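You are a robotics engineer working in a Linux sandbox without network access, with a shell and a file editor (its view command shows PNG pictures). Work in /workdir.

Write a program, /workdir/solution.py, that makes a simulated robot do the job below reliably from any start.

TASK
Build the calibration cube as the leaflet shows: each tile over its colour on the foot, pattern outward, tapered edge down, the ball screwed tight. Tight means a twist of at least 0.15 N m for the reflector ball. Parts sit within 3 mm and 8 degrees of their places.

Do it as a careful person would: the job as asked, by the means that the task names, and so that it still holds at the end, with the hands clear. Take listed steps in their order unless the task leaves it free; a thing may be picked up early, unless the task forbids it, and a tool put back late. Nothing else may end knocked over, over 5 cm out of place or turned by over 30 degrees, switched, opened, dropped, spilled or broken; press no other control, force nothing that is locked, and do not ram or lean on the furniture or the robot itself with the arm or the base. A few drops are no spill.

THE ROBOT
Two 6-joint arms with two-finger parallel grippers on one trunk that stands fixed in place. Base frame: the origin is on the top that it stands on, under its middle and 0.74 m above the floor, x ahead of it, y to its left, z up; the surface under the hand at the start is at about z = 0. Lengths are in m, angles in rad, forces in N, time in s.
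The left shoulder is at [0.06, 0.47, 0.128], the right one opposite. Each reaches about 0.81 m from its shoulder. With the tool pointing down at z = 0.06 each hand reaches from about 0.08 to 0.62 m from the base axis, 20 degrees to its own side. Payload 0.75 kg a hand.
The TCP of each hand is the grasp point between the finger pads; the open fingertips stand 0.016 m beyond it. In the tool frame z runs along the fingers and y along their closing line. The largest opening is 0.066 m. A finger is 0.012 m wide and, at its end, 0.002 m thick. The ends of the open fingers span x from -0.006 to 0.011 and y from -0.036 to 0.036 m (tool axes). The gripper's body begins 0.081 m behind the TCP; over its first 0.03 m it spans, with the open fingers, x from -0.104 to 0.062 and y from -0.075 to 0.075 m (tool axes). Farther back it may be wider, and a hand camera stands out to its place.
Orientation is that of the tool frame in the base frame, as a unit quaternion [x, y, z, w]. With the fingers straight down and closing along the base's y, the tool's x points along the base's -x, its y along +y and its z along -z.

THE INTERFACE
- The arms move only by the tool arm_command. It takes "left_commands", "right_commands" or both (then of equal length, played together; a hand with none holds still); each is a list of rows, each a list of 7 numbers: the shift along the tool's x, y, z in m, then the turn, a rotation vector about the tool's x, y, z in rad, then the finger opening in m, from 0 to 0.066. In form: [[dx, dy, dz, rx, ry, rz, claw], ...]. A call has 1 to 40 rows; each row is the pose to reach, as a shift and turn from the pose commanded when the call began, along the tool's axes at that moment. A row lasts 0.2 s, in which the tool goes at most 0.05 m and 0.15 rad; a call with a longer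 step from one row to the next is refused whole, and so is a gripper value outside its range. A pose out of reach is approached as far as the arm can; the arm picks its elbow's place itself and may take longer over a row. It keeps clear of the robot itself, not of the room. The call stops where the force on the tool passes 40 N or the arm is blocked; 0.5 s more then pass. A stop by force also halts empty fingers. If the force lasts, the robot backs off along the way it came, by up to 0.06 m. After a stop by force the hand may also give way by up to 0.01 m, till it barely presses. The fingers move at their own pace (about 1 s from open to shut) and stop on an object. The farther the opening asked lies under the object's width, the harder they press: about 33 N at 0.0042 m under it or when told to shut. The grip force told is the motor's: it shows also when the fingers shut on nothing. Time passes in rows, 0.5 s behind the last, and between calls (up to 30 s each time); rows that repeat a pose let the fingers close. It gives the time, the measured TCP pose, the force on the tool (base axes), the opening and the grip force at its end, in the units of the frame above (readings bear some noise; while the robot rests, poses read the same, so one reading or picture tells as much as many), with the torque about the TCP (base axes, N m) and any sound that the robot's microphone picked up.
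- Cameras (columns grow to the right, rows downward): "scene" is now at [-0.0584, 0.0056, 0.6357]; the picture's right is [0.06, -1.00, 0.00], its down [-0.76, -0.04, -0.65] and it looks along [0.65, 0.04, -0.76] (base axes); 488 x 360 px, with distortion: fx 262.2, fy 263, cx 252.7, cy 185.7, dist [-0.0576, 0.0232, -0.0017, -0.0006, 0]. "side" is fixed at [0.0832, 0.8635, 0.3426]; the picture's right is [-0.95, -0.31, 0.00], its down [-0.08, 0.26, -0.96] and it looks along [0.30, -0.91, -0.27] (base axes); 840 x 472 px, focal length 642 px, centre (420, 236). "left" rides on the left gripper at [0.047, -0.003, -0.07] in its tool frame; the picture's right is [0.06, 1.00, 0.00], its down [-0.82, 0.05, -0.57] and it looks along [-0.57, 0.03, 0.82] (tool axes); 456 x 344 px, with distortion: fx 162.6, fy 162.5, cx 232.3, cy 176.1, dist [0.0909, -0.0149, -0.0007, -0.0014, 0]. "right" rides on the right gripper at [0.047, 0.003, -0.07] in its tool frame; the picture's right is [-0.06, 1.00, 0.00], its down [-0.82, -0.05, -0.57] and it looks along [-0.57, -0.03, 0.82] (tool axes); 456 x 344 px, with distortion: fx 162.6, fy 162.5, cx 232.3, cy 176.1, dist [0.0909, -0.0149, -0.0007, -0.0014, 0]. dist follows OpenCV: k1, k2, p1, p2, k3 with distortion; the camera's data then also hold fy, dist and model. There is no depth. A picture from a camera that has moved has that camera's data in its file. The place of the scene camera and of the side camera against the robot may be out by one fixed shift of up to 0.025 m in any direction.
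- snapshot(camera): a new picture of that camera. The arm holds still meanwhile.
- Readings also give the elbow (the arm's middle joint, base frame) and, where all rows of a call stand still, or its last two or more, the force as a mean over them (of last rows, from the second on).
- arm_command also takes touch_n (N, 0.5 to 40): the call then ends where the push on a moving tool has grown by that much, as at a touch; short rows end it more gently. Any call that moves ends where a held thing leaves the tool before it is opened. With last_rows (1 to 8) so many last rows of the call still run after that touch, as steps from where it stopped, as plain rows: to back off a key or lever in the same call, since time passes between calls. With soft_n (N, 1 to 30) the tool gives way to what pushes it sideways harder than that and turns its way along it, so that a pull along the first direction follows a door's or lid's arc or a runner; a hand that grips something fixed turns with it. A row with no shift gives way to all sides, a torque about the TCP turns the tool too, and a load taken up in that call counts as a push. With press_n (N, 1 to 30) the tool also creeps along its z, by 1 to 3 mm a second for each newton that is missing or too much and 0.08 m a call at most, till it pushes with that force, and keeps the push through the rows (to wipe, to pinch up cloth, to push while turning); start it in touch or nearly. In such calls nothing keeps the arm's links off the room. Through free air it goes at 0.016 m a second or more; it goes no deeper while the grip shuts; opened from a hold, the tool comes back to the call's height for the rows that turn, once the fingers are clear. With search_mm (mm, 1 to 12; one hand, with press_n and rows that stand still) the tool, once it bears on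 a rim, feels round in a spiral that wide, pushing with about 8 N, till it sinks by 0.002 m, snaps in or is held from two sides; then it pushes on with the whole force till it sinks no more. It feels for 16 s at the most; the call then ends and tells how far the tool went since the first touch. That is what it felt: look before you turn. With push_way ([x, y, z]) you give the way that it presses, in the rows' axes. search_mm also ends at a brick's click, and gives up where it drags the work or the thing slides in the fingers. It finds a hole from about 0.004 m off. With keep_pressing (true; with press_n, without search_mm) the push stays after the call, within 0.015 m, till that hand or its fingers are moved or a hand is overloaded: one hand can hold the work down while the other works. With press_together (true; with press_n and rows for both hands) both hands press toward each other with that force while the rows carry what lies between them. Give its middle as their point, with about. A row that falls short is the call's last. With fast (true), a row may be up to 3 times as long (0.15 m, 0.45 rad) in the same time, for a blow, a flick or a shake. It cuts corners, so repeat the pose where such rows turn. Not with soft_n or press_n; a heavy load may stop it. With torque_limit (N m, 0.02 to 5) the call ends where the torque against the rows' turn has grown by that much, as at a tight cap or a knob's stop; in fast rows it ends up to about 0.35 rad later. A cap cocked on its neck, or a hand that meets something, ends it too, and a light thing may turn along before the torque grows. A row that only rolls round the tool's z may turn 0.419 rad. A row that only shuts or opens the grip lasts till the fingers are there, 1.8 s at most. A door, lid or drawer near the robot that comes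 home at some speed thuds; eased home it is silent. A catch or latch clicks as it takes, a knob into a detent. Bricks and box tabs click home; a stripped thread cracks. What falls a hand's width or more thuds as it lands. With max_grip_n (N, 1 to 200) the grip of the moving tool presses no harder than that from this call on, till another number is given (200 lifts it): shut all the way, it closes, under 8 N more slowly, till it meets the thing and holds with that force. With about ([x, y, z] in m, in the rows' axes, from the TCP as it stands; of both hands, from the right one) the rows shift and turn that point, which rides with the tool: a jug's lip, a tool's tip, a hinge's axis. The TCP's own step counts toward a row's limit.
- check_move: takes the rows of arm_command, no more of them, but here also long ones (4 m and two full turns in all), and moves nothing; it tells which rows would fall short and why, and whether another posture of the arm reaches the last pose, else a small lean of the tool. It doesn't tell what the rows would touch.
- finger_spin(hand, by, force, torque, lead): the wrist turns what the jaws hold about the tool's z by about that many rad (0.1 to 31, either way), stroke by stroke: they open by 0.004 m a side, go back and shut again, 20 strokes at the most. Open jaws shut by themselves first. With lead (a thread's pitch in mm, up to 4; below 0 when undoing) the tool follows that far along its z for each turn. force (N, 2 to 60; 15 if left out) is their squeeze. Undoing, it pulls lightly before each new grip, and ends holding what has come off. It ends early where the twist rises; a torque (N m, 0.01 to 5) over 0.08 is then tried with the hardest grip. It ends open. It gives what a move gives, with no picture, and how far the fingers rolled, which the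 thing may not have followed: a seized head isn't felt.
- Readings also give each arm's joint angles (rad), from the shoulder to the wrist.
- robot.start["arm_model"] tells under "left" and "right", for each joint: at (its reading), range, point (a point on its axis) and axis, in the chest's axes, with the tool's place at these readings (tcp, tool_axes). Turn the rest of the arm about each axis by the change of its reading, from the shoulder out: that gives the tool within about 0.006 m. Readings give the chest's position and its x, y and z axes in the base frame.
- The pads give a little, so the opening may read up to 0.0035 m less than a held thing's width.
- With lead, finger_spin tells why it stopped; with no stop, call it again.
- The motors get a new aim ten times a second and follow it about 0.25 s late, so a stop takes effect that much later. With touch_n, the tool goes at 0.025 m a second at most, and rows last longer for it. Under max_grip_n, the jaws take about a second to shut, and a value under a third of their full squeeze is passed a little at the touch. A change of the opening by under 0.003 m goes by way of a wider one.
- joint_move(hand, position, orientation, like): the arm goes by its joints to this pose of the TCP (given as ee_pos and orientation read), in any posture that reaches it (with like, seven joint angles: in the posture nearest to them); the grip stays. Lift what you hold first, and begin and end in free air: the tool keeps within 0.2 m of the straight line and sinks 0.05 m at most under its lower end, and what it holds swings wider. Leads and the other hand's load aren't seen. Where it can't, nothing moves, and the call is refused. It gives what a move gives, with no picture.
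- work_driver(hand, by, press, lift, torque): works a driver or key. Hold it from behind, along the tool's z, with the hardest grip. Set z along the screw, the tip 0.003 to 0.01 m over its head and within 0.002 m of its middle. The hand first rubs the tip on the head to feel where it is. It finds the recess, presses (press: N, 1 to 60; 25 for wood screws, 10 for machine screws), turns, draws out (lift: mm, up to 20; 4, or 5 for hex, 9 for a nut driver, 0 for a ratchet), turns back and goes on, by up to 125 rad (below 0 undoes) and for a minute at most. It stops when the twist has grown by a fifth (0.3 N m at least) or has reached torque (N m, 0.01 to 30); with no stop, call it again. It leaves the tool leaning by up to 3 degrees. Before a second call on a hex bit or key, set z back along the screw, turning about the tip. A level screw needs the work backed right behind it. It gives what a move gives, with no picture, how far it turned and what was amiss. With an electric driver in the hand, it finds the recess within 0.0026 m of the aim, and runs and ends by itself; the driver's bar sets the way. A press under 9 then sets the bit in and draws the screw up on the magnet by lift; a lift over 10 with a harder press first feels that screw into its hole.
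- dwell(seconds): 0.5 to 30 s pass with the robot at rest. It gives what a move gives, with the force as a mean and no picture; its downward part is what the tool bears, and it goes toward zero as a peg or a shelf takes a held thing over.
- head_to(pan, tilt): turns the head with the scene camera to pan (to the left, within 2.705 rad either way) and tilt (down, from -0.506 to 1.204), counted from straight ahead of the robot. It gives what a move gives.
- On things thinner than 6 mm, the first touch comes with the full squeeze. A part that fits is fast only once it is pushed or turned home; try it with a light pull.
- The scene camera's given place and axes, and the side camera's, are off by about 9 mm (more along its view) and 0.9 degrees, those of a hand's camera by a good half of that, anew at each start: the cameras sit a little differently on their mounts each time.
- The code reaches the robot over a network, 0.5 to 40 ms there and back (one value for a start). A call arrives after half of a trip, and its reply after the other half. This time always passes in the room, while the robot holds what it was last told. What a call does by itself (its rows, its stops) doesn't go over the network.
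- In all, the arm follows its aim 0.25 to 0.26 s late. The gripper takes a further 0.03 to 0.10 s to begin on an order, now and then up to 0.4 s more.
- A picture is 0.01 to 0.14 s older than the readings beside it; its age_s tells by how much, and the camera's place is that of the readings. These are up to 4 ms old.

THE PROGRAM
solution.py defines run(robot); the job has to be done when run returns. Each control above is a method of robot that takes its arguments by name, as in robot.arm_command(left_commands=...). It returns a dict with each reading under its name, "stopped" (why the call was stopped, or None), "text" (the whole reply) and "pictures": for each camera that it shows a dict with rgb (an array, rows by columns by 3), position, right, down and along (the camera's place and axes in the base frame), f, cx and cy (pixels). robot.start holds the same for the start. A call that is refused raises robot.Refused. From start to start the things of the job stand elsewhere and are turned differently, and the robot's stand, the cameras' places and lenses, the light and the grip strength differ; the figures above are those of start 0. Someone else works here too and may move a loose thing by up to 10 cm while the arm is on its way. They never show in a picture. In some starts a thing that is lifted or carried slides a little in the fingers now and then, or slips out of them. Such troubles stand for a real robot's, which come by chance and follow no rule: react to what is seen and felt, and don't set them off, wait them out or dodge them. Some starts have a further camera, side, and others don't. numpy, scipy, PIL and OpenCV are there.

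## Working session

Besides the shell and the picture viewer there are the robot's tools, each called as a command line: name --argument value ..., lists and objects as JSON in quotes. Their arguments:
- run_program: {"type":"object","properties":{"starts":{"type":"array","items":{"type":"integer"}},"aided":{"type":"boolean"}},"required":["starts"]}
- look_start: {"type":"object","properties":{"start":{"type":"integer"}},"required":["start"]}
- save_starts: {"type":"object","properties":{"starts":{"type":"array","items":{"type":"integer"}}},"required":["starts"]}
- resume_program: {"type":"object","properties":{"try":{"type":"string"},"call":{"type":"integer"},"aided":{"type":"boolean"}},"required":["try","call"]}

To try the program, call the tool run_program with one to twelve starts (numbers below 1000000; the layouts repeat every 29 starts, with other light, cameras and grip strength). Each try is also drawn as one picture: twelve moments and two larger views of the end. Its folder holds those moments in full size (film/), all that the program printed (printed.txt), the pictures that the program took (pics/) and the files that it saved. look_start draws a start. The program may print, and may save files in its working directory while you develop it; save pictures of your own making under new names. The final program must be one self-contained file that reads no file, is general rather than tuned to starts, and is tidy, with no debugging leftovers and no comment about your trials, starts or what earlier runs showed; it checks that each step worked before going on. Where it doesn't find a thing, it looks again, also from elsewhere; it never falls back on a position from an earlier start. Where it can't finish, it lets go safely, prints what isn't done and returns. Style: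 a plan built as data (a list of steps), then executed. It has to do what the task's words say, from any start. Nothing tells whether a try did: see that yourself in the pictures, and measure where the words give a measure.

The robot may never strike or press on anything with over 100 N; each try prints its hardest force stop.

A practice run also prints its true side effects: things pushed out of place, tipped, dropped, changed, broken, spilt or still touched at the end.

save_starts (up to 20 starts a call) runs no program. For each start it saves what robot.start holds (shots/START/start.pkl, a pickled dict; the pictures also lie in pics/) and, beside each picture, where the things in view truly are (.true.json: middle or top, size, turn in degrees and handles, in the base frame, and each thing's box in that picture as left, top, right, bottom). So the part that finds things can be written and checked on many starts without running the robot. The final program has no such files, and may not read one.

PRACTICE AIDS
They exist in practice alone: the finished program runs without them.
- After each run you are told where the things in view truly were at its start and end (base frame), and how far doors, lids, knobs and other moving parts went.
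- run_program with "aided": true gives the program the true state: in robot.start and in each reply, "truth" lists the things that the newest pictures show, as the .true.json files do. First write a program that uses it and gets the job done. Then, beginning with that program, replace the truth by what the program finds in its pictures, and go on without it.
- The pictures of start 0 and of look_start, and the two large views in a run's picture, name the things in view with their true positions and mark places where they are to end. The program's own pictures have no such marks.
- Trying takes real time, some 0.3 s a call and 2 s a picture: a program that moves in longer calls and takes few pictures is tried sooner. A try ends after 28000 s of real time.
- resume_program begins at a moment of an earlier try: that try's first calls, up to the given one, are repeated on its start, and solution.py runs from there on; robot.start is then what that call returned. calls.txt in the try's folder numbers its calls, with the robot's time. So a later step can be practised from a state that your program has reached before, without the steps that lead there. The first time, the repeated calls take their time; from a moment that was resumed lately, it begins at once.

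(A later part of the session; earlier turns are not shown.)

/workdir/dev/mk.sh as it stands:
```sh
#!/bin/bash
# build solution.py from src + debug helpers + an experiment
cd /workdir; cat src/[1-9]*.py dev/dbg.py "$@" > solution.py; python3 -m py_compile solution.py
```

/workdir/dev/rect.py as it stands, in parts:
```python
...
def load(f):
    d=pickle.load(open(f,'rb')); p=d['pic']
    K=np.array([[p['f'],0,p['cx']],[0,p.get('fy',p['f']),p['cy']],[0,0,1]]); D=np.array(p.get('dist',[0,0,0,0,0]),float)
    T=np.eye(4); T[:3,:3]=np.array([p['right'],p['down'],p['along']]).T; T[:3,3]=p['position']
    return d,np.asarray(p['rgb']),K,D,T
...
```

run_program --starts '[120,121,122,123,124,125]'

```text
start 120: the program ran to its end; ended at 851 s after 368 calls; force stops 1, the hardest at 40 N; side effects: none; picture: runs/035_start120/film.png
truly, at the start (base frame, m): cube frame middle [0.302, 0.106, 0.028], turned -167.0 degrees; red marker tile middle [0.295, -0.336, 0.031], turned -95.0 degrees; green marker tile middle [0.307, -0.205, 0.031], turned -95.0 degrees; blue marker tile middle [0.289, -0.402, 0.031], turned -95.0 degrees; yellow marker tile middle [0.301, -0.271, 0.031], turned -95.0 degrees; cube lid middle [0.173, 0.195, 0.009], turned -41.0 degrees; reflector ball middle [0.365, 0.226, 0.019], turned 111.0 degrees; target foot middle [0.338, -0.072, 0.069], turned -90.0 degrees; tile holder middle [0.298, -0.303, 0.009], turned -95.0 degrees; calibration cube leaflet middle [0.593, 0.02, 0.133], turned -91.0 degrees
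truly, at the end (base frame, m): cube frame middle [0.338, -0.072, 0.088], turned -179.0 degrees; red marker tile middle [0.313, -0.073, 0.091], turned -89.0 degrees; green marker tile middle [0.338, -0.098, 0.091], turned 1.0 degrees; blue marker tile middle [0.363, -0.072, 0.091], turned 91.0 degrees; yellow marker tile middle [0.338, -0.047, 0.091], turned -179.0 degrees; cube lid middle [0.338, -0.072, 0.122], turned -89.0 degrees; reflector ball middle [0.338, -0.072, 0.15], turned 167.0 degrees; tile holder middle [0.292, -0.303, 0.009], turned -95.0 degrees; target foot middle [0.338, -0.072, 0.069], turned -90.0 degrees
Could not set the ball on the rod: the left arm was stopped in row 16 (left hand): the force on the tool passed its limit at 40 N (the readings are from after the stop); the commanded pose is now the measured one.
The cube is built.

start 121: the program ran to its end; ended at 752 s after 336 calls; force stops 0; side effects: none; picture: runs/035_start121/film.png
truly, at the start (base frame, m): cube frame middle [0.358, 0.225, 0.028], turned 140.0 degrees; red marker tile middle [0.234, -0.321, 0.031], turned -116.0 degrees; green marker tile middle [0.291, -0.203, 0.031], turned -116.0 degrees; blue marker tile middle [0.205, -0.381, 0.031], turned -116.0 degrees; yellow marker tile middle [0.262, -0.262, 0.031], turned -116.0 degrees; cube lid middle [0.146, -0.041, 0.009], turned 41.0 degrees; reflector ball middle [0.273, 0.045, 0.019], turned 21.0 degrees; target foot middle [0.338, -0.072, 0.069], turned -90.0 degrees; calibration cube leaflet middle [0.543, -0.049, 0.133], turned -88.0 degrees; tile holder middle [0.248, -0.292, 0.009], turned -116.0 degrees
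truly, at the end (base frame, m): cube frame middle [0.338, -0.072, 0.088], turned 0.0 degrees; red marker tile middle [0.313, -0.073, 0.091], turned -90.0 degrees; green marker tile middle [0.338, -0.098, 0.091], turned 0.0 degrees; blue marker tile middle [0.363, -0.073, 0.091], turned 90.0 degrees; yellow marker tile middle [0.338, -0.048, 0.091], turned -180.0 degrees; cube lid middle [0.338, -0.073, 0.122], turned -90.0 degrees; reflector ball middle [0.338, -0.072, 0.15], turned -6.0 degrees; tile holder middle [0.245, -0.291, 0.009], turned -116.0 degrees; target foot middle [0.338, -0.072, 0.069], turned -90.0 degrees; calibration cube leaflet middle [0.543, -0.049, 0.133], turned -88.0 degrees
The cube is built.

start 122: the program ran to its end; ended at 836 s after 358 calls; force stops 0; side effects: none; picture: runs/035_start122/film.png
truly, at the start (base frame, m): cube frame middle [0.324, 0.305, 0.028], turned -47.0 degrees; red marker tile middle [0.235, -0.228, 0.031], turned -62.0 degrees; green marker tile middle [0.173, -0.112, 0.031], turned -62.0 degrees; blue marker tile middle [0.266, -0.287, 0.031], turned -62.0 degrees; yellow marker tile middle [0.204, -0.17, 0.031], turned -62.0 degrees; cube lid middle [0.362, -0.098, 0.009], turned 160.0 degrees; reflector ball middle [0.223, 0.256, 0.019], turned 61.0 degrees; target foot middle [0.288, 0.078, 0.069], turned -90.0 degrees; calibration cube leaflet middle [0.552, 0.076, 0.133], turned -89.0 degrees; tile holder middle [0.22, -0.199, 0.009], turned -62.0 degrees
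truly, at the end (base frame, m): cube frame middle [0.288, 0.078, 0.088], turned -89.0 degrees; red marker tile middle [0.263, 0.078, 0.091], turned -89.0 degrees; green marker tile middle [0.289, 0.053, 0.091], turned 1.0 degrees; blue marker tile middle [0.314, 0.078, 0.091], turned 91.0 degrees; yellow marker tile middle [0.287, 0.103, 0.091], turned -179.0 degrees; cube lid middle [0.288, 0.078, 0.122], turned -89.0 degrees; reflector ball middle [0.288, 0.078, 0.15], turned 55.0 degrees; tile holder middle [0.215, -0.202, 0.009], turned -62.0 degrees
The cube is built.

start 123: the program ran to its end; ended at 837 s after 364 calls; force stops 0; side effects: none; picture: runs/035_start123/film.png
truly, at the start (base frame, m): cube frame middle [0.295, 0.178, 0.028], turned 178.0 degrees; red marker tile middle [0.225, -0.322, 0.031], turned -93.0 degrees; green marker tile middle [0.233, -0.19, 0.031], turned -93.0 degrees; blue marker tile middle [0.221, -0.388, 0.031], turned -93.0 degrees; yellow marker tile middle [0.229, -0.256, 0.031], turned -93.0 degrees; cube lid middle [0.312, -0.149, 0.009], turned -104.0 degrees; reflector ball middle [0.126, 0.226, 0.019], turned 134.0 degrees; target foot middle [0.288, -0.022, 0.069], turned -90.0 degrees; calibration cube leaflet middle [0.55, -0.015, 0.133], turned -89.0 degrees; tile holder middle [0.227, -0.289, 0.009], turned -93.0 degrees
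truly, at the end (base frame, m): cube frame middle [0.288, -0.022, 0.088], turned -179.0 degrees; red marker tile middle [0.263, -0.021, 0.091], turned -89.0 degrees; green marker tile middle [0.289, -0.046, 0.091], turned 1.0 degrees; yellow marker tile middle [0.287, 0.003, 0.091], turned -179.0 degrees; cube lid middle [0.288, -0.022, 0.122], turned -89.0 degrees; reflector ball middle [0.288, -0.022, 0.15], turned -164.0 degrees; tile holder middle [0.224, -0.289, 0.009], turned -93.0 degrees
The cube is built.

start 124: the program ran to its end; ended at 942 s after 405 calls; force stops 0; side effects: none; picture: runs/035_start124/film.png
truly, at the start (base frame, m): cube frame middle [0.197, 0.056, 0.028], turned 105.0 degrees; red marker tile middle [0.301, -0.293, 0.031], turned -62.0 degrees; green marker tile middle [0.239, -0.176, 0.031], turned -62.0 degrees; blue marker tile middle [0.332, -0.351, 0.031], turned -62.0 degrees; yellow marker tile middle [0.27, -0.234, 0.031], turned -62.0 degrees; cube lid middle [0.444, 0.203, 0.009], turned 108.0 degrees; reflector ball middle [0.372, 0.226, 0.019], turned -113.0 degrees; tile holder middle [0.286, -0.263, 0.009], turned -62.0 degrees; target foot middle [0.338, -0.022, 0.069], turned -90.0 degrees; calibration cube leaflet middle [0.557, -0.11, 0.133], turned -101.0 degrees
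truly, at the end (base frame, m): cube frame middle [0.335, -0.025, 0.088], turned 94.0 degrees; red marker tile middle [0.31, -0.027, 0.091], turned -86.0 degrees; green marker tile middle [0.337, -0.05, 0.091], turned 4.0 degrees; blue marker tile middle [0.36, -0.024, 0.091], turned 95.0 degrees; yellow marker tile middle [0.333, 0.0, 0.091], turned -176.0 degrees; cube lid middle [0.335, -0.025, 0.122], turned -176.0 degrees; reflector ball middle [0.335, -0.025, 0.15], turned 141.0 degrees; tile holder middle [0.281, -0.266, 0.009], turned -62.0 degrees; calibration cube leaflet middle [0.557, -0.11, 0.133], turned -101.0 degrees
The cube is built.

start 125: the program ran to its end; ended at 1047 s after 415 calls; force stops 0; side effects: none; picture: runs/035_start125/film.png
truly, at the start (base frame, m): cube frame middle [0.182, 0.261, 0.028], turned 33.0 degrees; red marker tile middle [0.244, -0.33, 0.031], turned -97.0 degrees; green marker tile middle [0.261, -0.199, 0.031], turned -97.0 degrees; blue marker tile middle [0.236, -0.395, 0.031], turned -97.0 degrees; yellow marker tile middle [0.253, -0.264, 0.031], turned -97.0 degrees; cube lid middle [0.224, 0.156, 0.009], turned 85.0 degrees; reflector ball middle [0.098, 0.034, 0.019], turned 131.0 degrees; calibration cube leaflet middle [0.478, -0.073, 0.133], turned -95.0 degrees; tile holder middle [0.248, -0.297, 0.009], turned -97.0 degrees; target foot middle [0.238, -0.022, 0.069], turned -90.0 degrees
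truly, at the end (base frame, m): cube frame middle [0.238, -0.022, 0.088], turned 1.0 degrees; red marker tile middle [0.213, -0.023, 0.091], turned -89.0 degrees; green marker tile middle [0.239, -0.047, 0.091], turned 1.0 degrees; blue marker tile middle [0.263, -0.022, 0.091], turned 91.0 degrees; yellow marker tile middle [0.238, 0.003, 0.091], turned -179.0 degrees; cube lid middle [0.238, -0.022, 0.122], turned -179.0 degrees; reflector ball middle [0.238, -0.022, 0.15], turned 135.0 degrees; tile holder middle [0.245, -0.297, 0.009], turned -97.0 degrees; calibration cube leaflet middle [0.478, -0.073, 0.133], turned -95.0 degrees
Could not put the frame on the foot: the frame slipped out of the fingers.
Could not put the frame on the foot: the left arm was short of its aim.
Could not put the frame on the foot: the frame is no longer before the fingers.
The cube is built.
```

View /workdir/runs/035_start120/film.png

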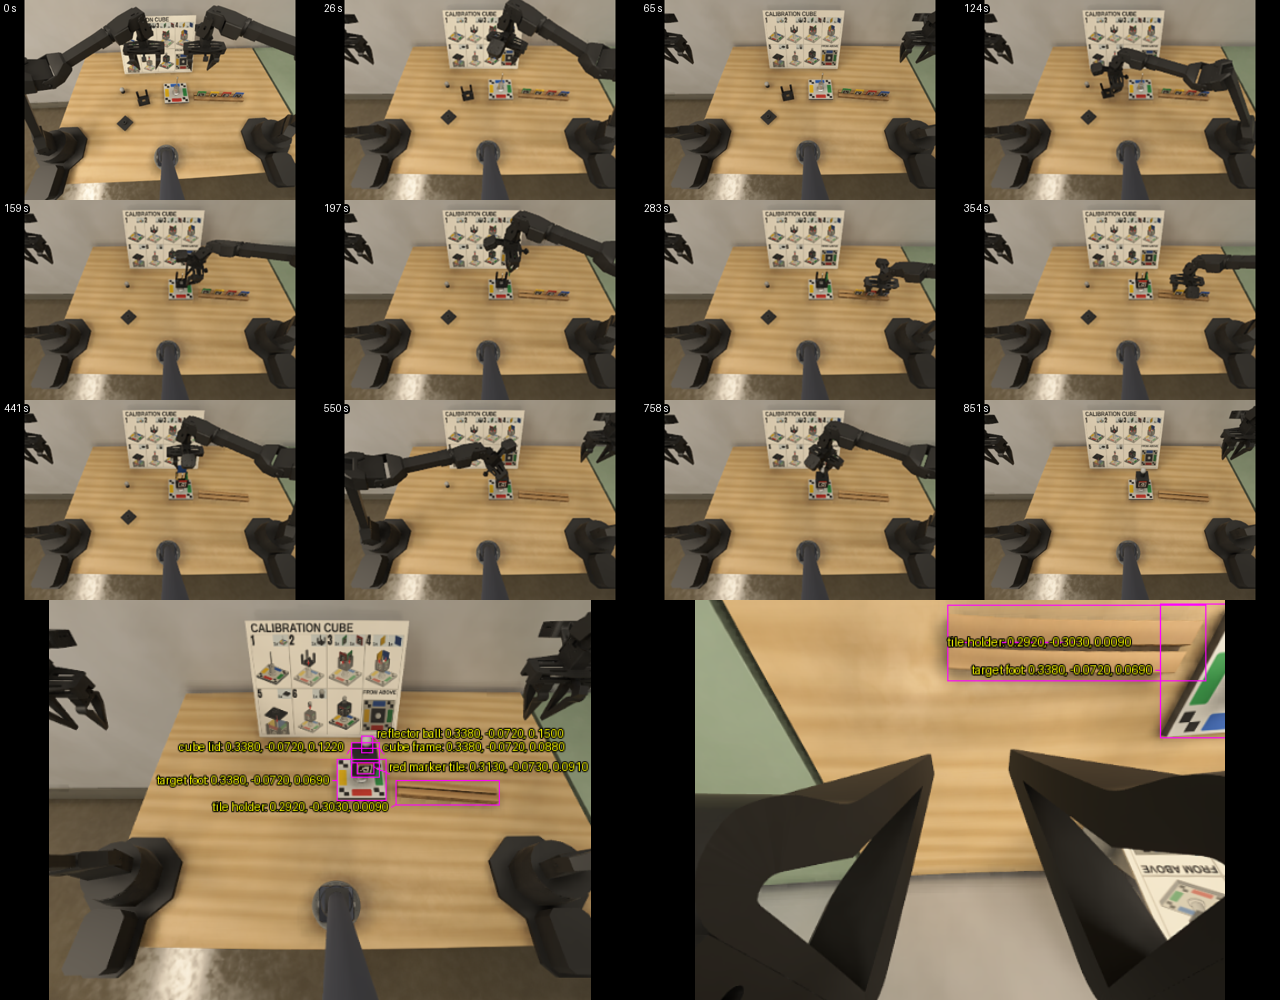

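```bash
cd /workdir; ls runs/035_start120 runs/035_start120/film; ls runs/035_start120/pics | tail -60 | head -70; tail -110 runs/035_start120/calls.txt | cut -c1-220 | head -60
```

```text
runs/035_start120:
calls.txt
film
film.png
pics
printed.txt
solution.py

runs/035_start120/film:
00_0s.png
01_26s.png
02_65s.png
03_124s.png
04_159s.png
05_197s.png
06_283s.png
07_354s.png
08_441s.png
09_550s.png
10_758s.png
11_851s.png
268_left.json
268_left.png
270_left.json
270_left.png
272_left.json
272_left.png
274_left.json
274_left.png
276_left.json
276_left.png
278_left.json
278_left.png
281_left.json
281_left.png
285_left.json
285_left.png
287_left.json
287_left.png
289_left.json
289_left.png
291_left.json
291_left.png
293_left.json
293_left.png
295_left.json
295_left.png
298_left.json
298_left.png
303_left.json
303_left.png
306_right.json
306_right.png
308_right.json
308_right.png
318_right.json
318_right.png
325_right.json
325_right.png
332_right.json
332_right.png
340_right.json
340_right.png
347_right.json
347_right.png
354_right.json
354_right.png
362_right.json
362_right.png
369_right.json
369_right.png
376_right.json
376_right.png
384_right.json
384_right.png
391_right.json
391_right.png
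398_right.json
398_right.png
412_right.json
412_right.png
259 648.0 s arm_command
260 651.9 s arm_command
261 653.3 s arm_command
262 655.7 s arm_command
263 655.7 s snapshot
264 660.2 s arm_command
265 665.5 s arm_command
266 665.5 s snapshot
267 669.8 s arm_command
268 669.8 s snapshot
269 674.0 s arm_command
270 678.6 s arm_command
271 683.1 s arm_command
272 684.3 s arm_command
273 685.0 s arm_command
274 687.1 s arm_command
275 688.1 s arm_command
276 690.2 s arm_command
277 690.2 s snapshot
278 695.2 s arm_command
279 696.2 s arm_command
280 696.9 s arm_command
281 699.1 s arm_command
282 700.0 s arm_command
283 702.1 s arm_command
284 702.1 s snapshot
285 707.1 s arm_command
286 708.2 s arm_command
287 709.0 s arm_command
288 711.1 s arm_command
289 712.5 s arm_command
290 714.7 s arm_command
291 714.7 s snapshot
292 719.8 s arm_command
293 720.9 s arm_command
294 721.6 s arm_command
295 723.8 s arm_command
296 725.1 s arm_command
297 727.2 s arm_command
298 727.3 s snapshot
299 732.3 s arm_command
300 733.4 s arm_command
301 734.2 s arm_command
302 736.4 s arm_command
303 737.8 s arm_command
304 739.9 s arm_command
305 739.9 s snapshot
306 744.9 s arm_command
307 745.8 s arm_command
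308 746.5 s arm_command
309 748.6 s arm_command
310 749.6 s arm_command
311 751.7 s arm_command
312 751.7 s snapshot
313 756.7 s arm_command
314 757.9 s arm_command
315 758.6 s arm_command
316 760.7 s arm_command
317 761.7 s arm_command
318 763.9 s arm_command
```

```bash
cd /workdir; sed -n 215,260p runs/035_start120/calls.txt | tr '\n' ';'; echo; ls runs/035_start120/pics/*.png | xargs -n1 basename | tr '\n' ' '; cat dev/sheet.py
```

```text
215 551.0 s arm_command;216 555.0 s arm_command;217 556.9 s arm_command;218 558.8 s arm_command;219 558.8 s snapshot;220 565.1 s arm_command;221 565.1 s snapshot;222 569.1 s arm_command;223 569.1 s snapshot;224 573.1 s arm_command;225 573.2 s snapshot;226 577.2 s arm_command;227 578.4 s arm_command;228 582.3 s arm_command;229 583.6 s arm_command;230 583.7 s snapshot;231 590.2 s arm_command;232 590.2 s snapshot;233 594.5 s arm_command;234 594.6 s snapshot;235 599.2 s arm_command;236 599.2 s snapshot;237 604.0 s arm_command;238 604.1 s snapshot;239 609.0 s arm_command;240 609.0 s snapshot;241 613.3 s arm_command;242 613.3 s snapshot;243 617.4 s arm_command;244 619.0 s dwell;245 621.9 s arm_command;246 621.9 s snapshot;247 623.3 s arm_command;248 623.3 s snapshot;249 627.6 s arm_command;250 627.6 s snapshot;251 631.9 s arm_command;252 631.9 s snapshot;253 636.9 s arm_command;254 636.9 s snapshot;255 641.8 s arm_command;256 641.9 s snapshot;257 646.3 s arm_command;258 646.3 s snapshot;259 648.0 s arm_command;260 651.9 s arm_command;
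000_left.png 000_right.png 000_scene.png 000_side.png 005_scene.png 008_right.png 011_right.png 014_right.png 018_left.png 021_left.png 024_left.png 028_scene.png 031_right.png 033_right.png 036_right.png 044_right.png 046_right.png 049_right.png 051_right.png 054_right.png 056_right.png 059_right.png 061_right.png 064_right.png 070_right.png 072_right.png 074_right.png 077_right.png 083_right.png 086_right.png 088_right.png 090_right.png 093_right.png 095_right.png 097_right.png 100_right.png 105_right.png 108_right.png 111_scene.png 114_right.png 116_right.png 118_right.png 120_right.png 126_right.png 128_right.png 131_right.png 133_right.png 135_right.png 137_right.png 140_right.png 142_right.png 144_right.png 150_right.png 152_right.png 154_right.png 156_right.png 162_right.png 164_right.png 166_right.png 169_right.png 171_right.png 173_right.png 175_right.png 181_right.png 183_right.png 185_right.png 187_right.png 193_right.png 195_right.png 197_right.png 200_right.png 202_right.png 204_right.png 209_right.png 213_left.png 215_left.png 217_left.png 222_left.png 225_left.png 227_left.png 229_left.png 231_left.png 233_left.png 235_left.png 238_left.png 240_left.png 242_left.png 244_left.png 246_left.png 248_left.png 251_left.png 256_left.png 258_left.png 260_left.png 262_left.png 268_left.png 270_left.png 272_left.png 274_left.png 276_left.png 278_left.png 281_left.png 285_left.png 287_left.png 289_left.png 291_left.png 293_left.png 295_left.png 298_left.png 303_left.png 306_right.png 308_right.png 318_right.png 325_right.png 332_right.png 340_right.png 347_right.png 354_right.png 362_right.png 369_right.png 376_right.png 384_right.png 391_right.png 398_right.png 412_right.png import sys,cv2,numpy as np
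def sheet(files,out,cols=3,scale=1.0,labels=None):
    ims=[cv2.imread(f) if isinstance(f,str) else f for f in files]
    ims=[cv2.resize(i,None,fx=scale,fy=scale,interpolation=cv2.INTER_CUBIC if scale>1 else cv2.INTER_AREA) for i in ims]
    h=max(i.shape[0] for i in ims); w=max(i.shape[1] for i in ims)
    rows=(len(ims)+cols-1)//cols
    S=np.zeros((rows*h,cols*w,3),np.uint8)
    for k,i in enumerate(ims):
        r,c=divmod(k,cols); S[r*h:r*h+i.shape[0],c*w:c*w+i.shape[1]]=i
        lab=labels[k] if labels else (files[k][-24:] if isinstance(files[k],str) else str(k))
        cv2.putText(S,lab,(c*w+3,r*h+12),cv2.FONT_HERSHEY_SIMPLEX,0.4,(0,255,255),1)
    cv2.imwrite(out,S)
if __name__=='__main__':
    sheet(sys.argv[4:],sys.argv[1],int(sys.argv[2]),float(sys.argv[3]))
```

```bash
cd /workdir/runs/035_start120/pics; python3 ../../../dev/sheet.py /workdir/view/a.png 4 0.85 268_left.png 270_left.png 272_left.png 274_left.png 276_left.png 278_left.png 281_left.png 285_left.png 287_left.png 289_left.png 291_left.png 293_left.png 295_left.png 298_left.png 303_left.png 306_right.png; for f in 268 270 272 274 276 278 281 285 287 289 291 293 295 298; do python3 -c "
import json;d=json.load(open('${f}_left.json'));print($f,d['position'])"; done
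```

```text
268 [0.4161, 0.2861, 0.1026]
270 [0.2946, 0.0059, 0.2248]
272 [0.2987, -0.0014, 0.2156]
274 [0.2995, -0.002, 0.2054]
276 [0.3011, -0.0019, 0.2035]
278 [0.3022, -0.0026, 0.206]
281 [0.3021, -0.0029, 0.2015]
285 [0.3011, 0.0004, 0.2528]
287 [0.3016, -0.0005, 0.2338]
289 [0.3007, -0.0018, 0.2222]
291 [0.3019, -0.0039, 0.21]
293 [0.302, -0.0023, 0.2054]
295 [0.3023, -0.0033, 0.2114]
298 [0.3015, -0.0027, 0.2028]
```

View /workdir/view/a.png

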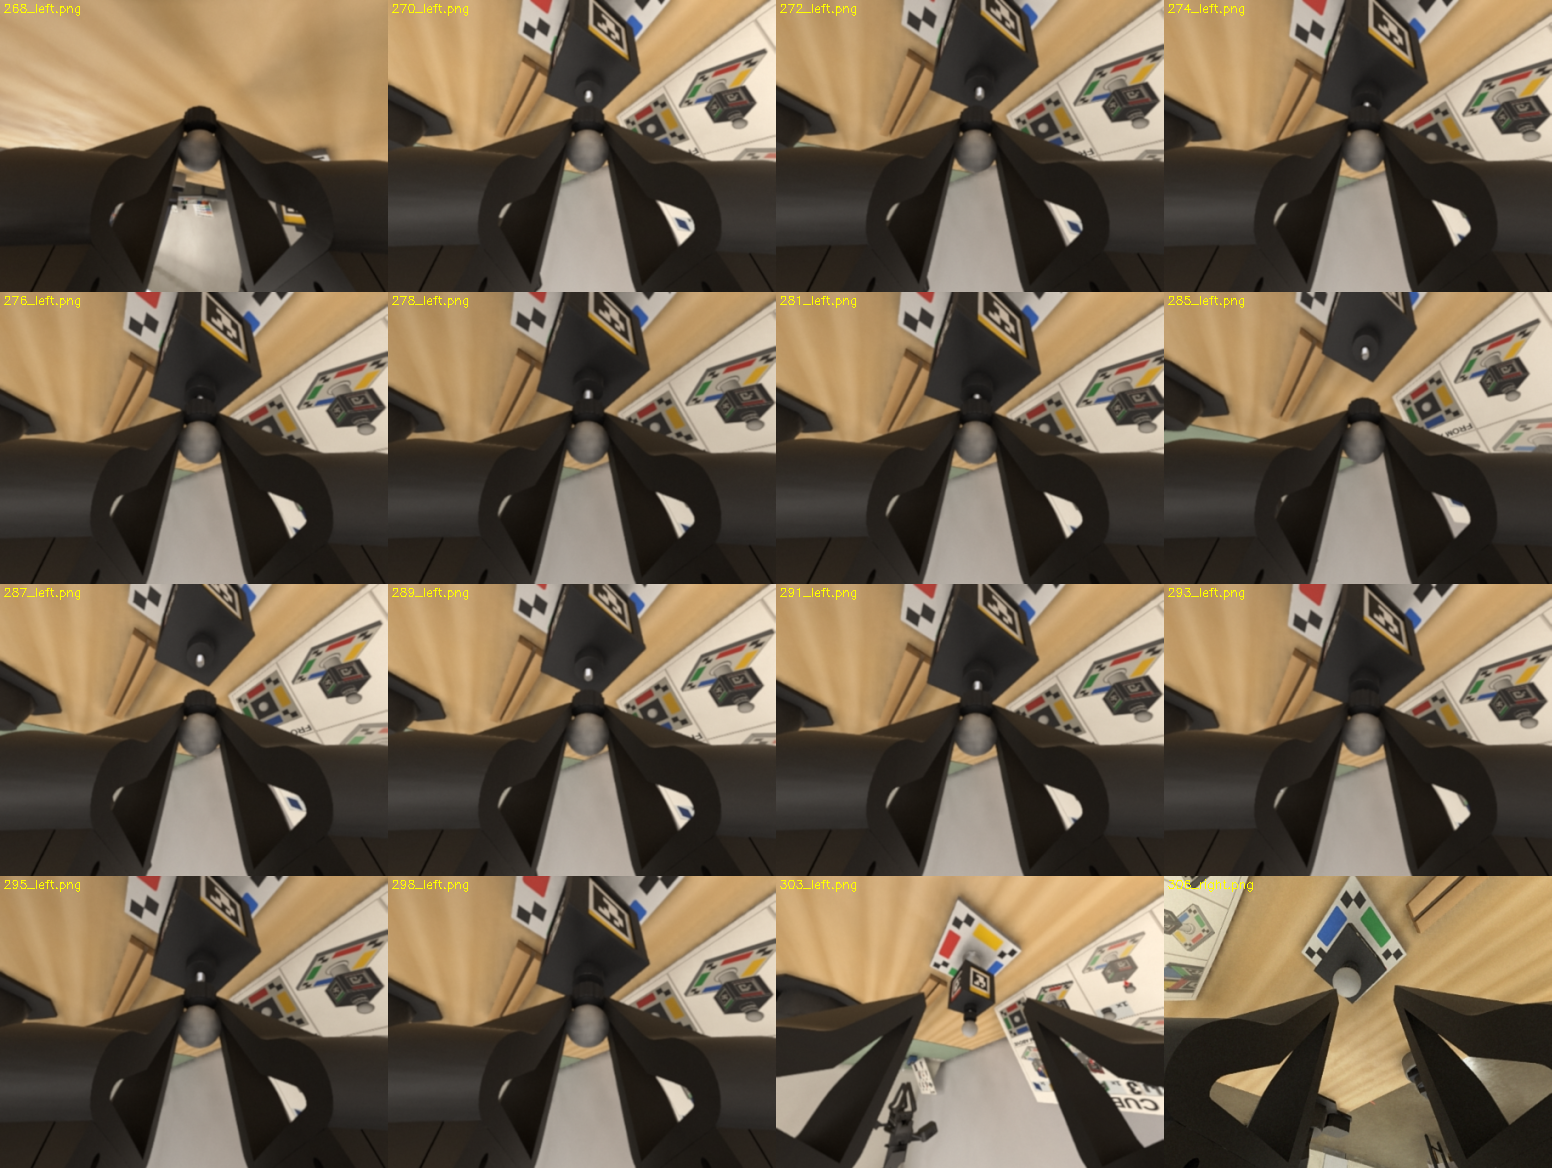

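run_program --starts '[126,127,128,129,130,131]'

```text
start 126: the program ran to its end; ended at 790 s after 351 calls; force stops 0; side effects: none; picture: runs/036_start126/film.png
truly, at the start (base frame, m): cube frame middle [0.237, 0.116, 0.028], turned -131.0 degrees; red marker tile middle [0.221, -0.363, 0.031], turned -77.0 degrees; green marker tile middle [0.191, -0.234, 0.031], turned -77.0 degrees; blue marker tile middle [0.236, -0.427, 0.031], turned -77.0 degrees; yellow marker tile middle [0.206, -0.298, 0.031], turned -77.0 degrees; cube lid middle [0.197, 0.232, 0.009], turned 3.0 degrees; reflector ball middle [0.349, 0.2, 0.019], turned 107.0 degrees; target foot middle [0.288, -0.072, 0.069], turned -90.0 degrees; calibration cube leaflet middle [0.528, -0.106, 0.133], turned -98.0 degrees; tile holder middle [0.214, -0.33, 0.009], turned -77.0 degrees
truly, at the end (base frame, m): cube frame middle [0.288, -0.072, 0.088], turned 180.0 degrees; red marker tile middle [0.263, -0.072, 0.091], turned -90.0 degrees; green marker tile middle [0.288, -0.097, 0.091], turned 0.0 degrees; blue marker tile middle [0.313, -0.072, 0.091], turned 90.0 degrees; yellow marker tile middle [0.288, -0.047, 0.091], turned 180.0 degrees; cube lid middle [0.288, -0.072, 0.122], turned 91.0 degrees; reflector ball middle [0.288, -0.072, 0.15], turned 124.0 degrees; tile holder middle [0.209, -0.332, 0.009], turned -77.0 degrees; calibration cube leaflet middle [0.528, -0.106, 0.133], turned -98.0 degrees; target foot middle [0.288, -0.072, 0.069], turned -90.0 degrees
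The cube is built.

start 127: the program ran to its end; ended at 864 s after 382 calls; force stops 0; side effects: none; picture: runs/036_start127/film.png
truly, at the start (base frame, m): cube frame middle [0.245, 0.304, 0.028], turned -92.0 degrees; red marker tile middle [0.21, -0.263, 0.031], turned -85.0 degrees; green marker tile middle [0.197, -0.131, 0.031], turned -85.0 degrees; blue marker tile middle [0.216, -0.328, 0.031], turned -85.0 degrees; yellow marker tile middle [0.203, -0.197, 0.031], turned -85.0 degrees; cube lid middle [0.272, 0.21, 0.009], turned -119.0 degrees; reflector ball middle [0.355, 0.24, 0.019], turned -70.0 degrees; target foot middle [0.288, 0.028, 0.069], turned -90.0 degrees; tile holder middle [0.207, -0.23, 0.009], turned -85.0 degrees; calibration cube leaflet middle [0.527, 0.127, 0.133], turned -89.0 degrees
truly, at the end (base frame, m): cube frame middle [0.288, 0.029, 0.088], turned -179.0 degrees; red marker tile middle [0.262, 0.029, 0.091], turned -89.0 degrees; green marker tile middle [0.288, 0.004, 0.091], turned 1.0 degrees; yellow marker tile middle [0.287, 0.054, 0.091], turned -179.0 degrees; cube lid middle [0.288, 0.029, 0.122], turned -90.0 degrees; reflector ball middle [0.288, 0.029, 0.15], turned 86.0 degrees; tile holder middle [0.204, -0.23, 0.009], turned -84.0 degrees
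The cube is built.

start 128: the program ran to its end; ended at 812 s after 357 calls; force stops 0; side effects: none; picture: runs/036_start128/film.png
truly, at the start (base frame, m): cube frame middle [0.387, 0.157, 0.028], turned -80.0 degrees; red marker tile middle [0.255, -0.281, 0.031], turned -97.0 degrees; green marker tile middle [0.27, -0.15, 0.031], turned -97.0 degrees; blue marker tile middle [0.247, -0.347, 0.031], turned -97.0 degrees; yellow marker tile middle [0.263, -0.216, 0.031], turned -97.0 degrees; cube lid middle [0.37, -0.121, 0.009], turned 102.0 degrees; reflector ball middle [0.294, 0.171, 0.019], turned -13.0 degrees; tile holder middle [0.259, -0.248, 0.009], turned -97.0 degrees; target foot middle [0.338, 0.028, 0.069], turned -90.0 degrees; calibration cube leaflet middle [0.6, 0.047, 0.133], turned -90.0 degrees
truly, at the end (base frame, m): cube frame middle [0.338, 0.028, 0.088], turned -89.0 degrees; red marker tile middle [0.313, 0.028, 0.091], turned -89.0 degrees; green marker tile middle [0.338, 0.003, 0.091], turned 1.0 degrees; blue marker tile middle [0.363, 0.029, 0.091], turned 91.0 degrees; yellow marker tile middle [0.337, 0.053, 0.091], turned -179.0 degrees; cube lid middle [0.338, 0.028, 0.122], turned 2.0 degrees; reflector ball middle [0.338, 0.028, 0.15], turned 46.0 degrees; tile holder middle [0.256, -0.248, 0.009], turned -97.0 degrees
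The cube is built.

start 129: the program ran to its end; ended at 791 s after 353 calls; force stops 0; side effects: none; picture: runs/036_start129/film.png
truly, at the start (base frame, m): cube frame middle [0.254, 0.103, 0.028], turned -19.0 degrees; red marker tile middle [0.244, -0.302, 0.031], turned -99.0 degrees; green marker tile middle [0.263, -0.171, 0.031], turned -99.0 degrees; blue marker tile middle [0.234, -0.367, 0.031], turned -99.0 degrees; yellow marker tile middle [0.254, -0.237, 0.031], turned -99.0 degrees; cube lid middle [0.134, -0.009, 0.009], turned -32.0 degrees; reflector ball middle [0.299, 0.221, 0.019], turned 62.0 degrees; calibration cube leaflet middle [0.501, 0.037, 0.133], turned -99.0 degrees; tile holder middle [0.249, -0.269, 0.009], turned -99.0 degrees; target foot middle [0.288, -0.022, 0.069], turned -90.0 degrees
truly, at the end (base frame, m): cube frame middle [0.288, -0.022, 0.088], turned -1.0 degrees; red marker tile middle [0.263, -0.021, 0.091], turned -92.0 degrees; green marker tile middle [0.288, -0.047, 0.091], turned -2.0 degrees; blue marker tile middle [0.313, -0.023, 0.091], turned 89.0 degrees; yellow marker tile middle [0.288, 0.003, 0.091], turned 179.0 degrees; cube lid middle [0.288, -0.022, 0.122], turned -91.0 degrees; reflector ball middle [0.288, -0.022, 0.15], turned 136.0 degrees; tile holder middle [0.244, -0.269, 0.009], turned -99.0 degrees
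The cube is built.

start 130: the program ran to its end; ended at 589 s after 193 calls; force stops 0; side effects: none; picture: runs/036_start130/film.png
truly, at the start (base frame, m): cube frame middle [0.183, 0.238, 0.028], turned 171.0 degrees; red marker tile middle [0.169, -0.285, 0.031], turned -103.0 degrees; green marker tile middle [0.199, -0.157, 0.031], turned -103.0 degrees; blue marker tile middle [0.153, -0.35, 0.031], turned -103.0 degrees; yellow marker tile middle [0.184, -0.221, 0.031], turned -103.0 degrees; cube lid middle [-0.02, 0.154, 0.009], turned -127.0 degrees; reflector ball middle [0.098, 0.201, 0.019], turned 72.0 degrees; calibration cube leaflet middle [0.433, 0.02, 0.133], turned -93.0 degrees; tile holder middle [0.176, -0.253, 0.009], turned -103.0 degrees; target foot middle [0.188, 0.028, 0.069], turned -90.0 degrees
truly, at the end (base frame, m): cube frame middle [0.188, 0.028, 0.088], turned -178.0 degrees; red marker tile middle [0.163, 0.027, 0.091], turned -88.0 degrees; green marker tile middle [0.189, 0.003, 0.091], turned 1.0 degrees; blue marker tile middle [0.152, -0.349, 0.031], turned -103.0 degrees; yellow marker tile middle [0.187, 0.053, 0.091], turned -178.0 degrees; cube lid middle [-0.02, 0.154, 0.009], turned -127.0 degrees; reflector ball middle [0.098, 0.201, 0.019], turned 72.0 degrees; tile holder middle [0.174, -0.253, 0.009], turned -103.0 degrees
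Could not slide the blue tile in: no hand can take the blue tile from where it lies.
Could not slide the blue tile in: no hand can take the blue tile from where it lies.
Could not slide the blue tile in: no hand can take the blue tile from where it lies.
Could not slide the blue tile in: no hand can take the blue tile from where it lies.
Could not slide the blue tile in: no hand can take the blue tile from where it lies.
Could not slide the blue tile in: no hand can take the blue tile from where it lies.
Not done: slide the blue tile in; put the lid on; set the ball on the rod; screw the ball tight; take the hands away

start 131: the program ran to its end; ended at 804 s after 358 calls; force stops 0; side effects: none; picture: runs/036_start131/film.png
truly, at the start (base frame, m): cube frame middle [0.172, 0.153, 0.028], turned -26.0 degrees; red marker tile middle [0.248, -0.346, 0.031], turned -106.0 degrees; green marker tile middle [0.283, -0.218, 0.031], turned -106.0 degrees; blue marker tile middle [0.23, -0.409, 0.031], turned -106.0 degrees; yellow marker tile middle [0.266, -0.282, 0.031], turned -106.0 degrees; cube lid middle [0.427, 0.211, 0.009], turned 133.0 degrees; reflector ball middle [0.119, 0.009, 0.019], turned 99.0 degrees; target foot middle [0.238, -0.022, 0.069], turned -90.0 degrees; calibration cube leaflet middle [0.456, -0.122, 0.133], turned -98.0 degrees; tile holder middle [0.257, -0.314, 0.009], turned -106.0 degrees
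truly, at the end (base frame, m): cube frame middle [0.238, -0.022, 0.088], turned 2.0 degrees; red marker tile middle [0.213, -0.023, 0.091], turned -88.0 degrees; green marker tile middle [0.239, -0.047, 0.091], turned 2.0 degrees; blue marker tile middle [0.263, -0.021, 0.091], turned 92.0 degrees; yellow marker tile middle [0.237, 0.003, 0.091], turned -178.0 degrees; cube lid middle [0.238, -0.022, 0.122], turned 92.0 degrees; reflector ball middle [0.238, -0.022, 0.15], turned -175.0 degrees; tile holder middle [0.25, -0.312, 0.009], turned -106.0 degrees; calibration cube leaflet middle [0.456, -0.122, 0.133], turned -98.0 degrees
The cube is built.
```

```bash
cd /workdir; ls runs/036_start130/pics/*.png | xargs -n1 basename | tr '\n' ' '; cat dev/t_plan.py; ls shots | tr '\n' ' '; cat dev/resume.sh; cat dev/ed.py
```

```text
000_left.png 000_right.png 000_scene.png 000_side.png 005_scene.png 008_left.png 011_left.png 014_left.png 018_right.png 021_right.png 024_right.png 028_scene.png 031_left.png 033_left.png 036_left.png 042_left.png 045_left.png 047_left.png 050_left.png 052_left.png 055_left.png 057_left.png 060_left.png 062_left.png 068_left.png 072_right.png 074_right.png 077_right.png 083_right.png 085_right.png 088_right.png 090_right.png 092_right.png 095_right.png 097_right.png 099_right.png 102_right.png 104_right.png 106_right.png 112_right.png 114_right.png 117_right.png 119_right.png 126_right.png 128_right.png 130_right.png 133_right.png 135_right.png 137_right.png 139_right.png 142_right.png 144_right.png 149_right.png 152_right.png 154_right.png 156_right.png 162_right.png 164_right.png 166_right.png 168_right.png 171_right.png 173_right.png 175_right.png 177_right.png 179_right.png 186_left.png 191_scene.png 194_right.png 199_scene.png 202_right.png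 207_scene.png 209_right.png 215_scene.png 218_right.png 223_scene.png 225_right.png from vis import *
class R: pass
def world(s):
    r=R(); r.start=pickle.load(open(f"/workdir/shots/{s}/start.pkl","rb")); J=Job(r); TR=truth(s)
    J.foot=true_pose(TR['target foot'])@turn(z=np.pi/2)
    J.fixtures.append((LEAFLET,true_pose(TR['calibration cube leaflet'])@turn(z=np.pi/2)@shift(-.0965)))
    for n,t in [('frame','cube frame'),('lid','cube lid'),('ball','reflector ball')]: J.parts[n].pose=true_pose(TR[t])
    for c in COLOURS: J.parts[c+' tile'].pose=J.parts[c+' tile'].slot=true_pose(TR[c+' marker tile'])@turn(z=-np.pi/2)
    for a in J.arms:
        a.aim=a.joints=a.parked; a.calibrated=True
        def follow(way,a=a,**k): a.aim=a.joints=way[-1]; a.n=len(way)
        a.follow=follow
    return J
ORDER=['frame','green tile','red tile','yellow tile','blue tile','lid','ball']
def mount(J,p):
    o=''
    try:
        arm,g=J.choose(p)
        o+=f"{p.name[:3]} {arm.side[0]}{'P'*g.passing} {tilt_of(g.tool@inv(DOWN))/DEG*np.sign(-(g.tool[2,0]) or 1):3.0f}"
        arm.opening=g.opening; J.travel(arm,p.pose@g.tool@shift(z=-APPROACH)); o+=f' {arm.n}'
        arm.go(p.pose@g.tool); arm.go(shift(z=.06)@p.pose@g.tool)
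        p.pose=None; arm.grasp=g; arm.held=p
        if g.passing:
            t=J.other(arm); c,g=J.best_taking(arm,p,arm.grasp); M=J.best_meeting(arm,p,g)
            if M is None: raise Trouble('no meeting')
            J.travel(arm,M@arm.grasp.tool); p.pose=M; t.opening=g.opening; J.travel(t,M@g.tool@shift(z=-APPROACH)); t.go(M@g.tool)
            o+=f' meet {M[:3,3].round(2)} {(arm.aim[3:]/DEG).round()} {(t.aim[3:]/DEG).round()} lean {tilt_of(g.tool@inv(DOWN))/DEG*np.sign(-(g.tool[2,0]) or 1):.0f} z{carry(g.tool@PAD,(0,0,0))[2]*1000:.0f} '
            p.pose=None; arm.held=None; t.held=p; t.grasp=g; arm.go(arm.tool@shift(z=-.03)); arm.follow(arm.ways_out(arm.aim)[1]); arm=t
        sp=J.best_seat(arm,p,g)[1]
        J.travel(arm,shift(z=p.over)@J.seat(p)@sp@g.tool); o+=f'{arm.n}'
        arm.go(shift(z=max(0,J.lowest(p,g)))@J.seat(p)@sp@g.tool); arm.go(arm.tool@shift(z=-.03))
        arm.held=None; arm.follow(arm.ways_out(arm.aim)[1]); u=[]; a=J.view_foot(J.seat(p),range(-60,61,30) if p.is_tile else range(0,360,30),30,u); o+=f' v{a.side[0]}{tilt_of(u[0]@DOWN)/DEG:.0f}'
    except Trouble as e:
        o+=' FAIL '+str(e)
        for a in J.arms: a.held=None; a.aim=a.joints=a.parked
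    p.pose=None; p.built=True
    return o
if __name__=='__main__':
  for s in map(int,sys.argv[1:]) if sys.argv[1:] else range(29):
    J=world(s); t=time.time()
    print(f'{s:2d}',' | '.join(mount(J,J.parts[n]) for n in ORDER),f'{time.time()-t:.0f}s',flush=True)
0 1 10 11 12 13 14 15 16 17 18 19 2 20 21 22 23 24 25 26 27 28 29 3 30 31 32 33 34 35 36 37 38 39 4 5 6 7 8 9 #!/bin/bash
# dev/resume.sh RUN STEP [extra.py]: builds solution.py to resume from the first time that step began
cd /workdir; f=$(ls runs/$1/step$2_*.pkl | sort -t_ -k3 -n | head -1); [ -n "$PK" ] && f=$PK
python3 - "$f" $2 <<'P' > view/_res.py
import sys,base64
print(f"\nimport base64 as _b\n_d=_pk.loads(_b.b64decode({base64.b64encode(open(sys.argv[1],'rb').read())!r}))\nRESUME=_d['state']; _S['calls']=_d['calls']; PLAN[:]=PLAN[{sys.argv[2]}:]")
P
dev/mk.sh view/_res.py "${@:3}"; echo $f
def sub(f,a,b,n=1):
    f=f if '/' in f else __import__('glob').glob(f'/workdir/src/{f}*')[0]
    s=open(f).read(); assert s.count(a)>=1,(f,a); open(f,'w').write(s.replace(a,b) if n==0 else s.replace(a,b,n))
def between(f,a,b,new):
    """replace from the start of a up to (not including) b"""
    f=f if '/' in f else __import__('glob').glob(f'/workdir/src/{f}*')[0]
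    s=open(f).read(); i=s.index(a); j=s.index(b,i+1) if b else len(s); open(f,'w').write(s[:i]+new+s[j:])
```

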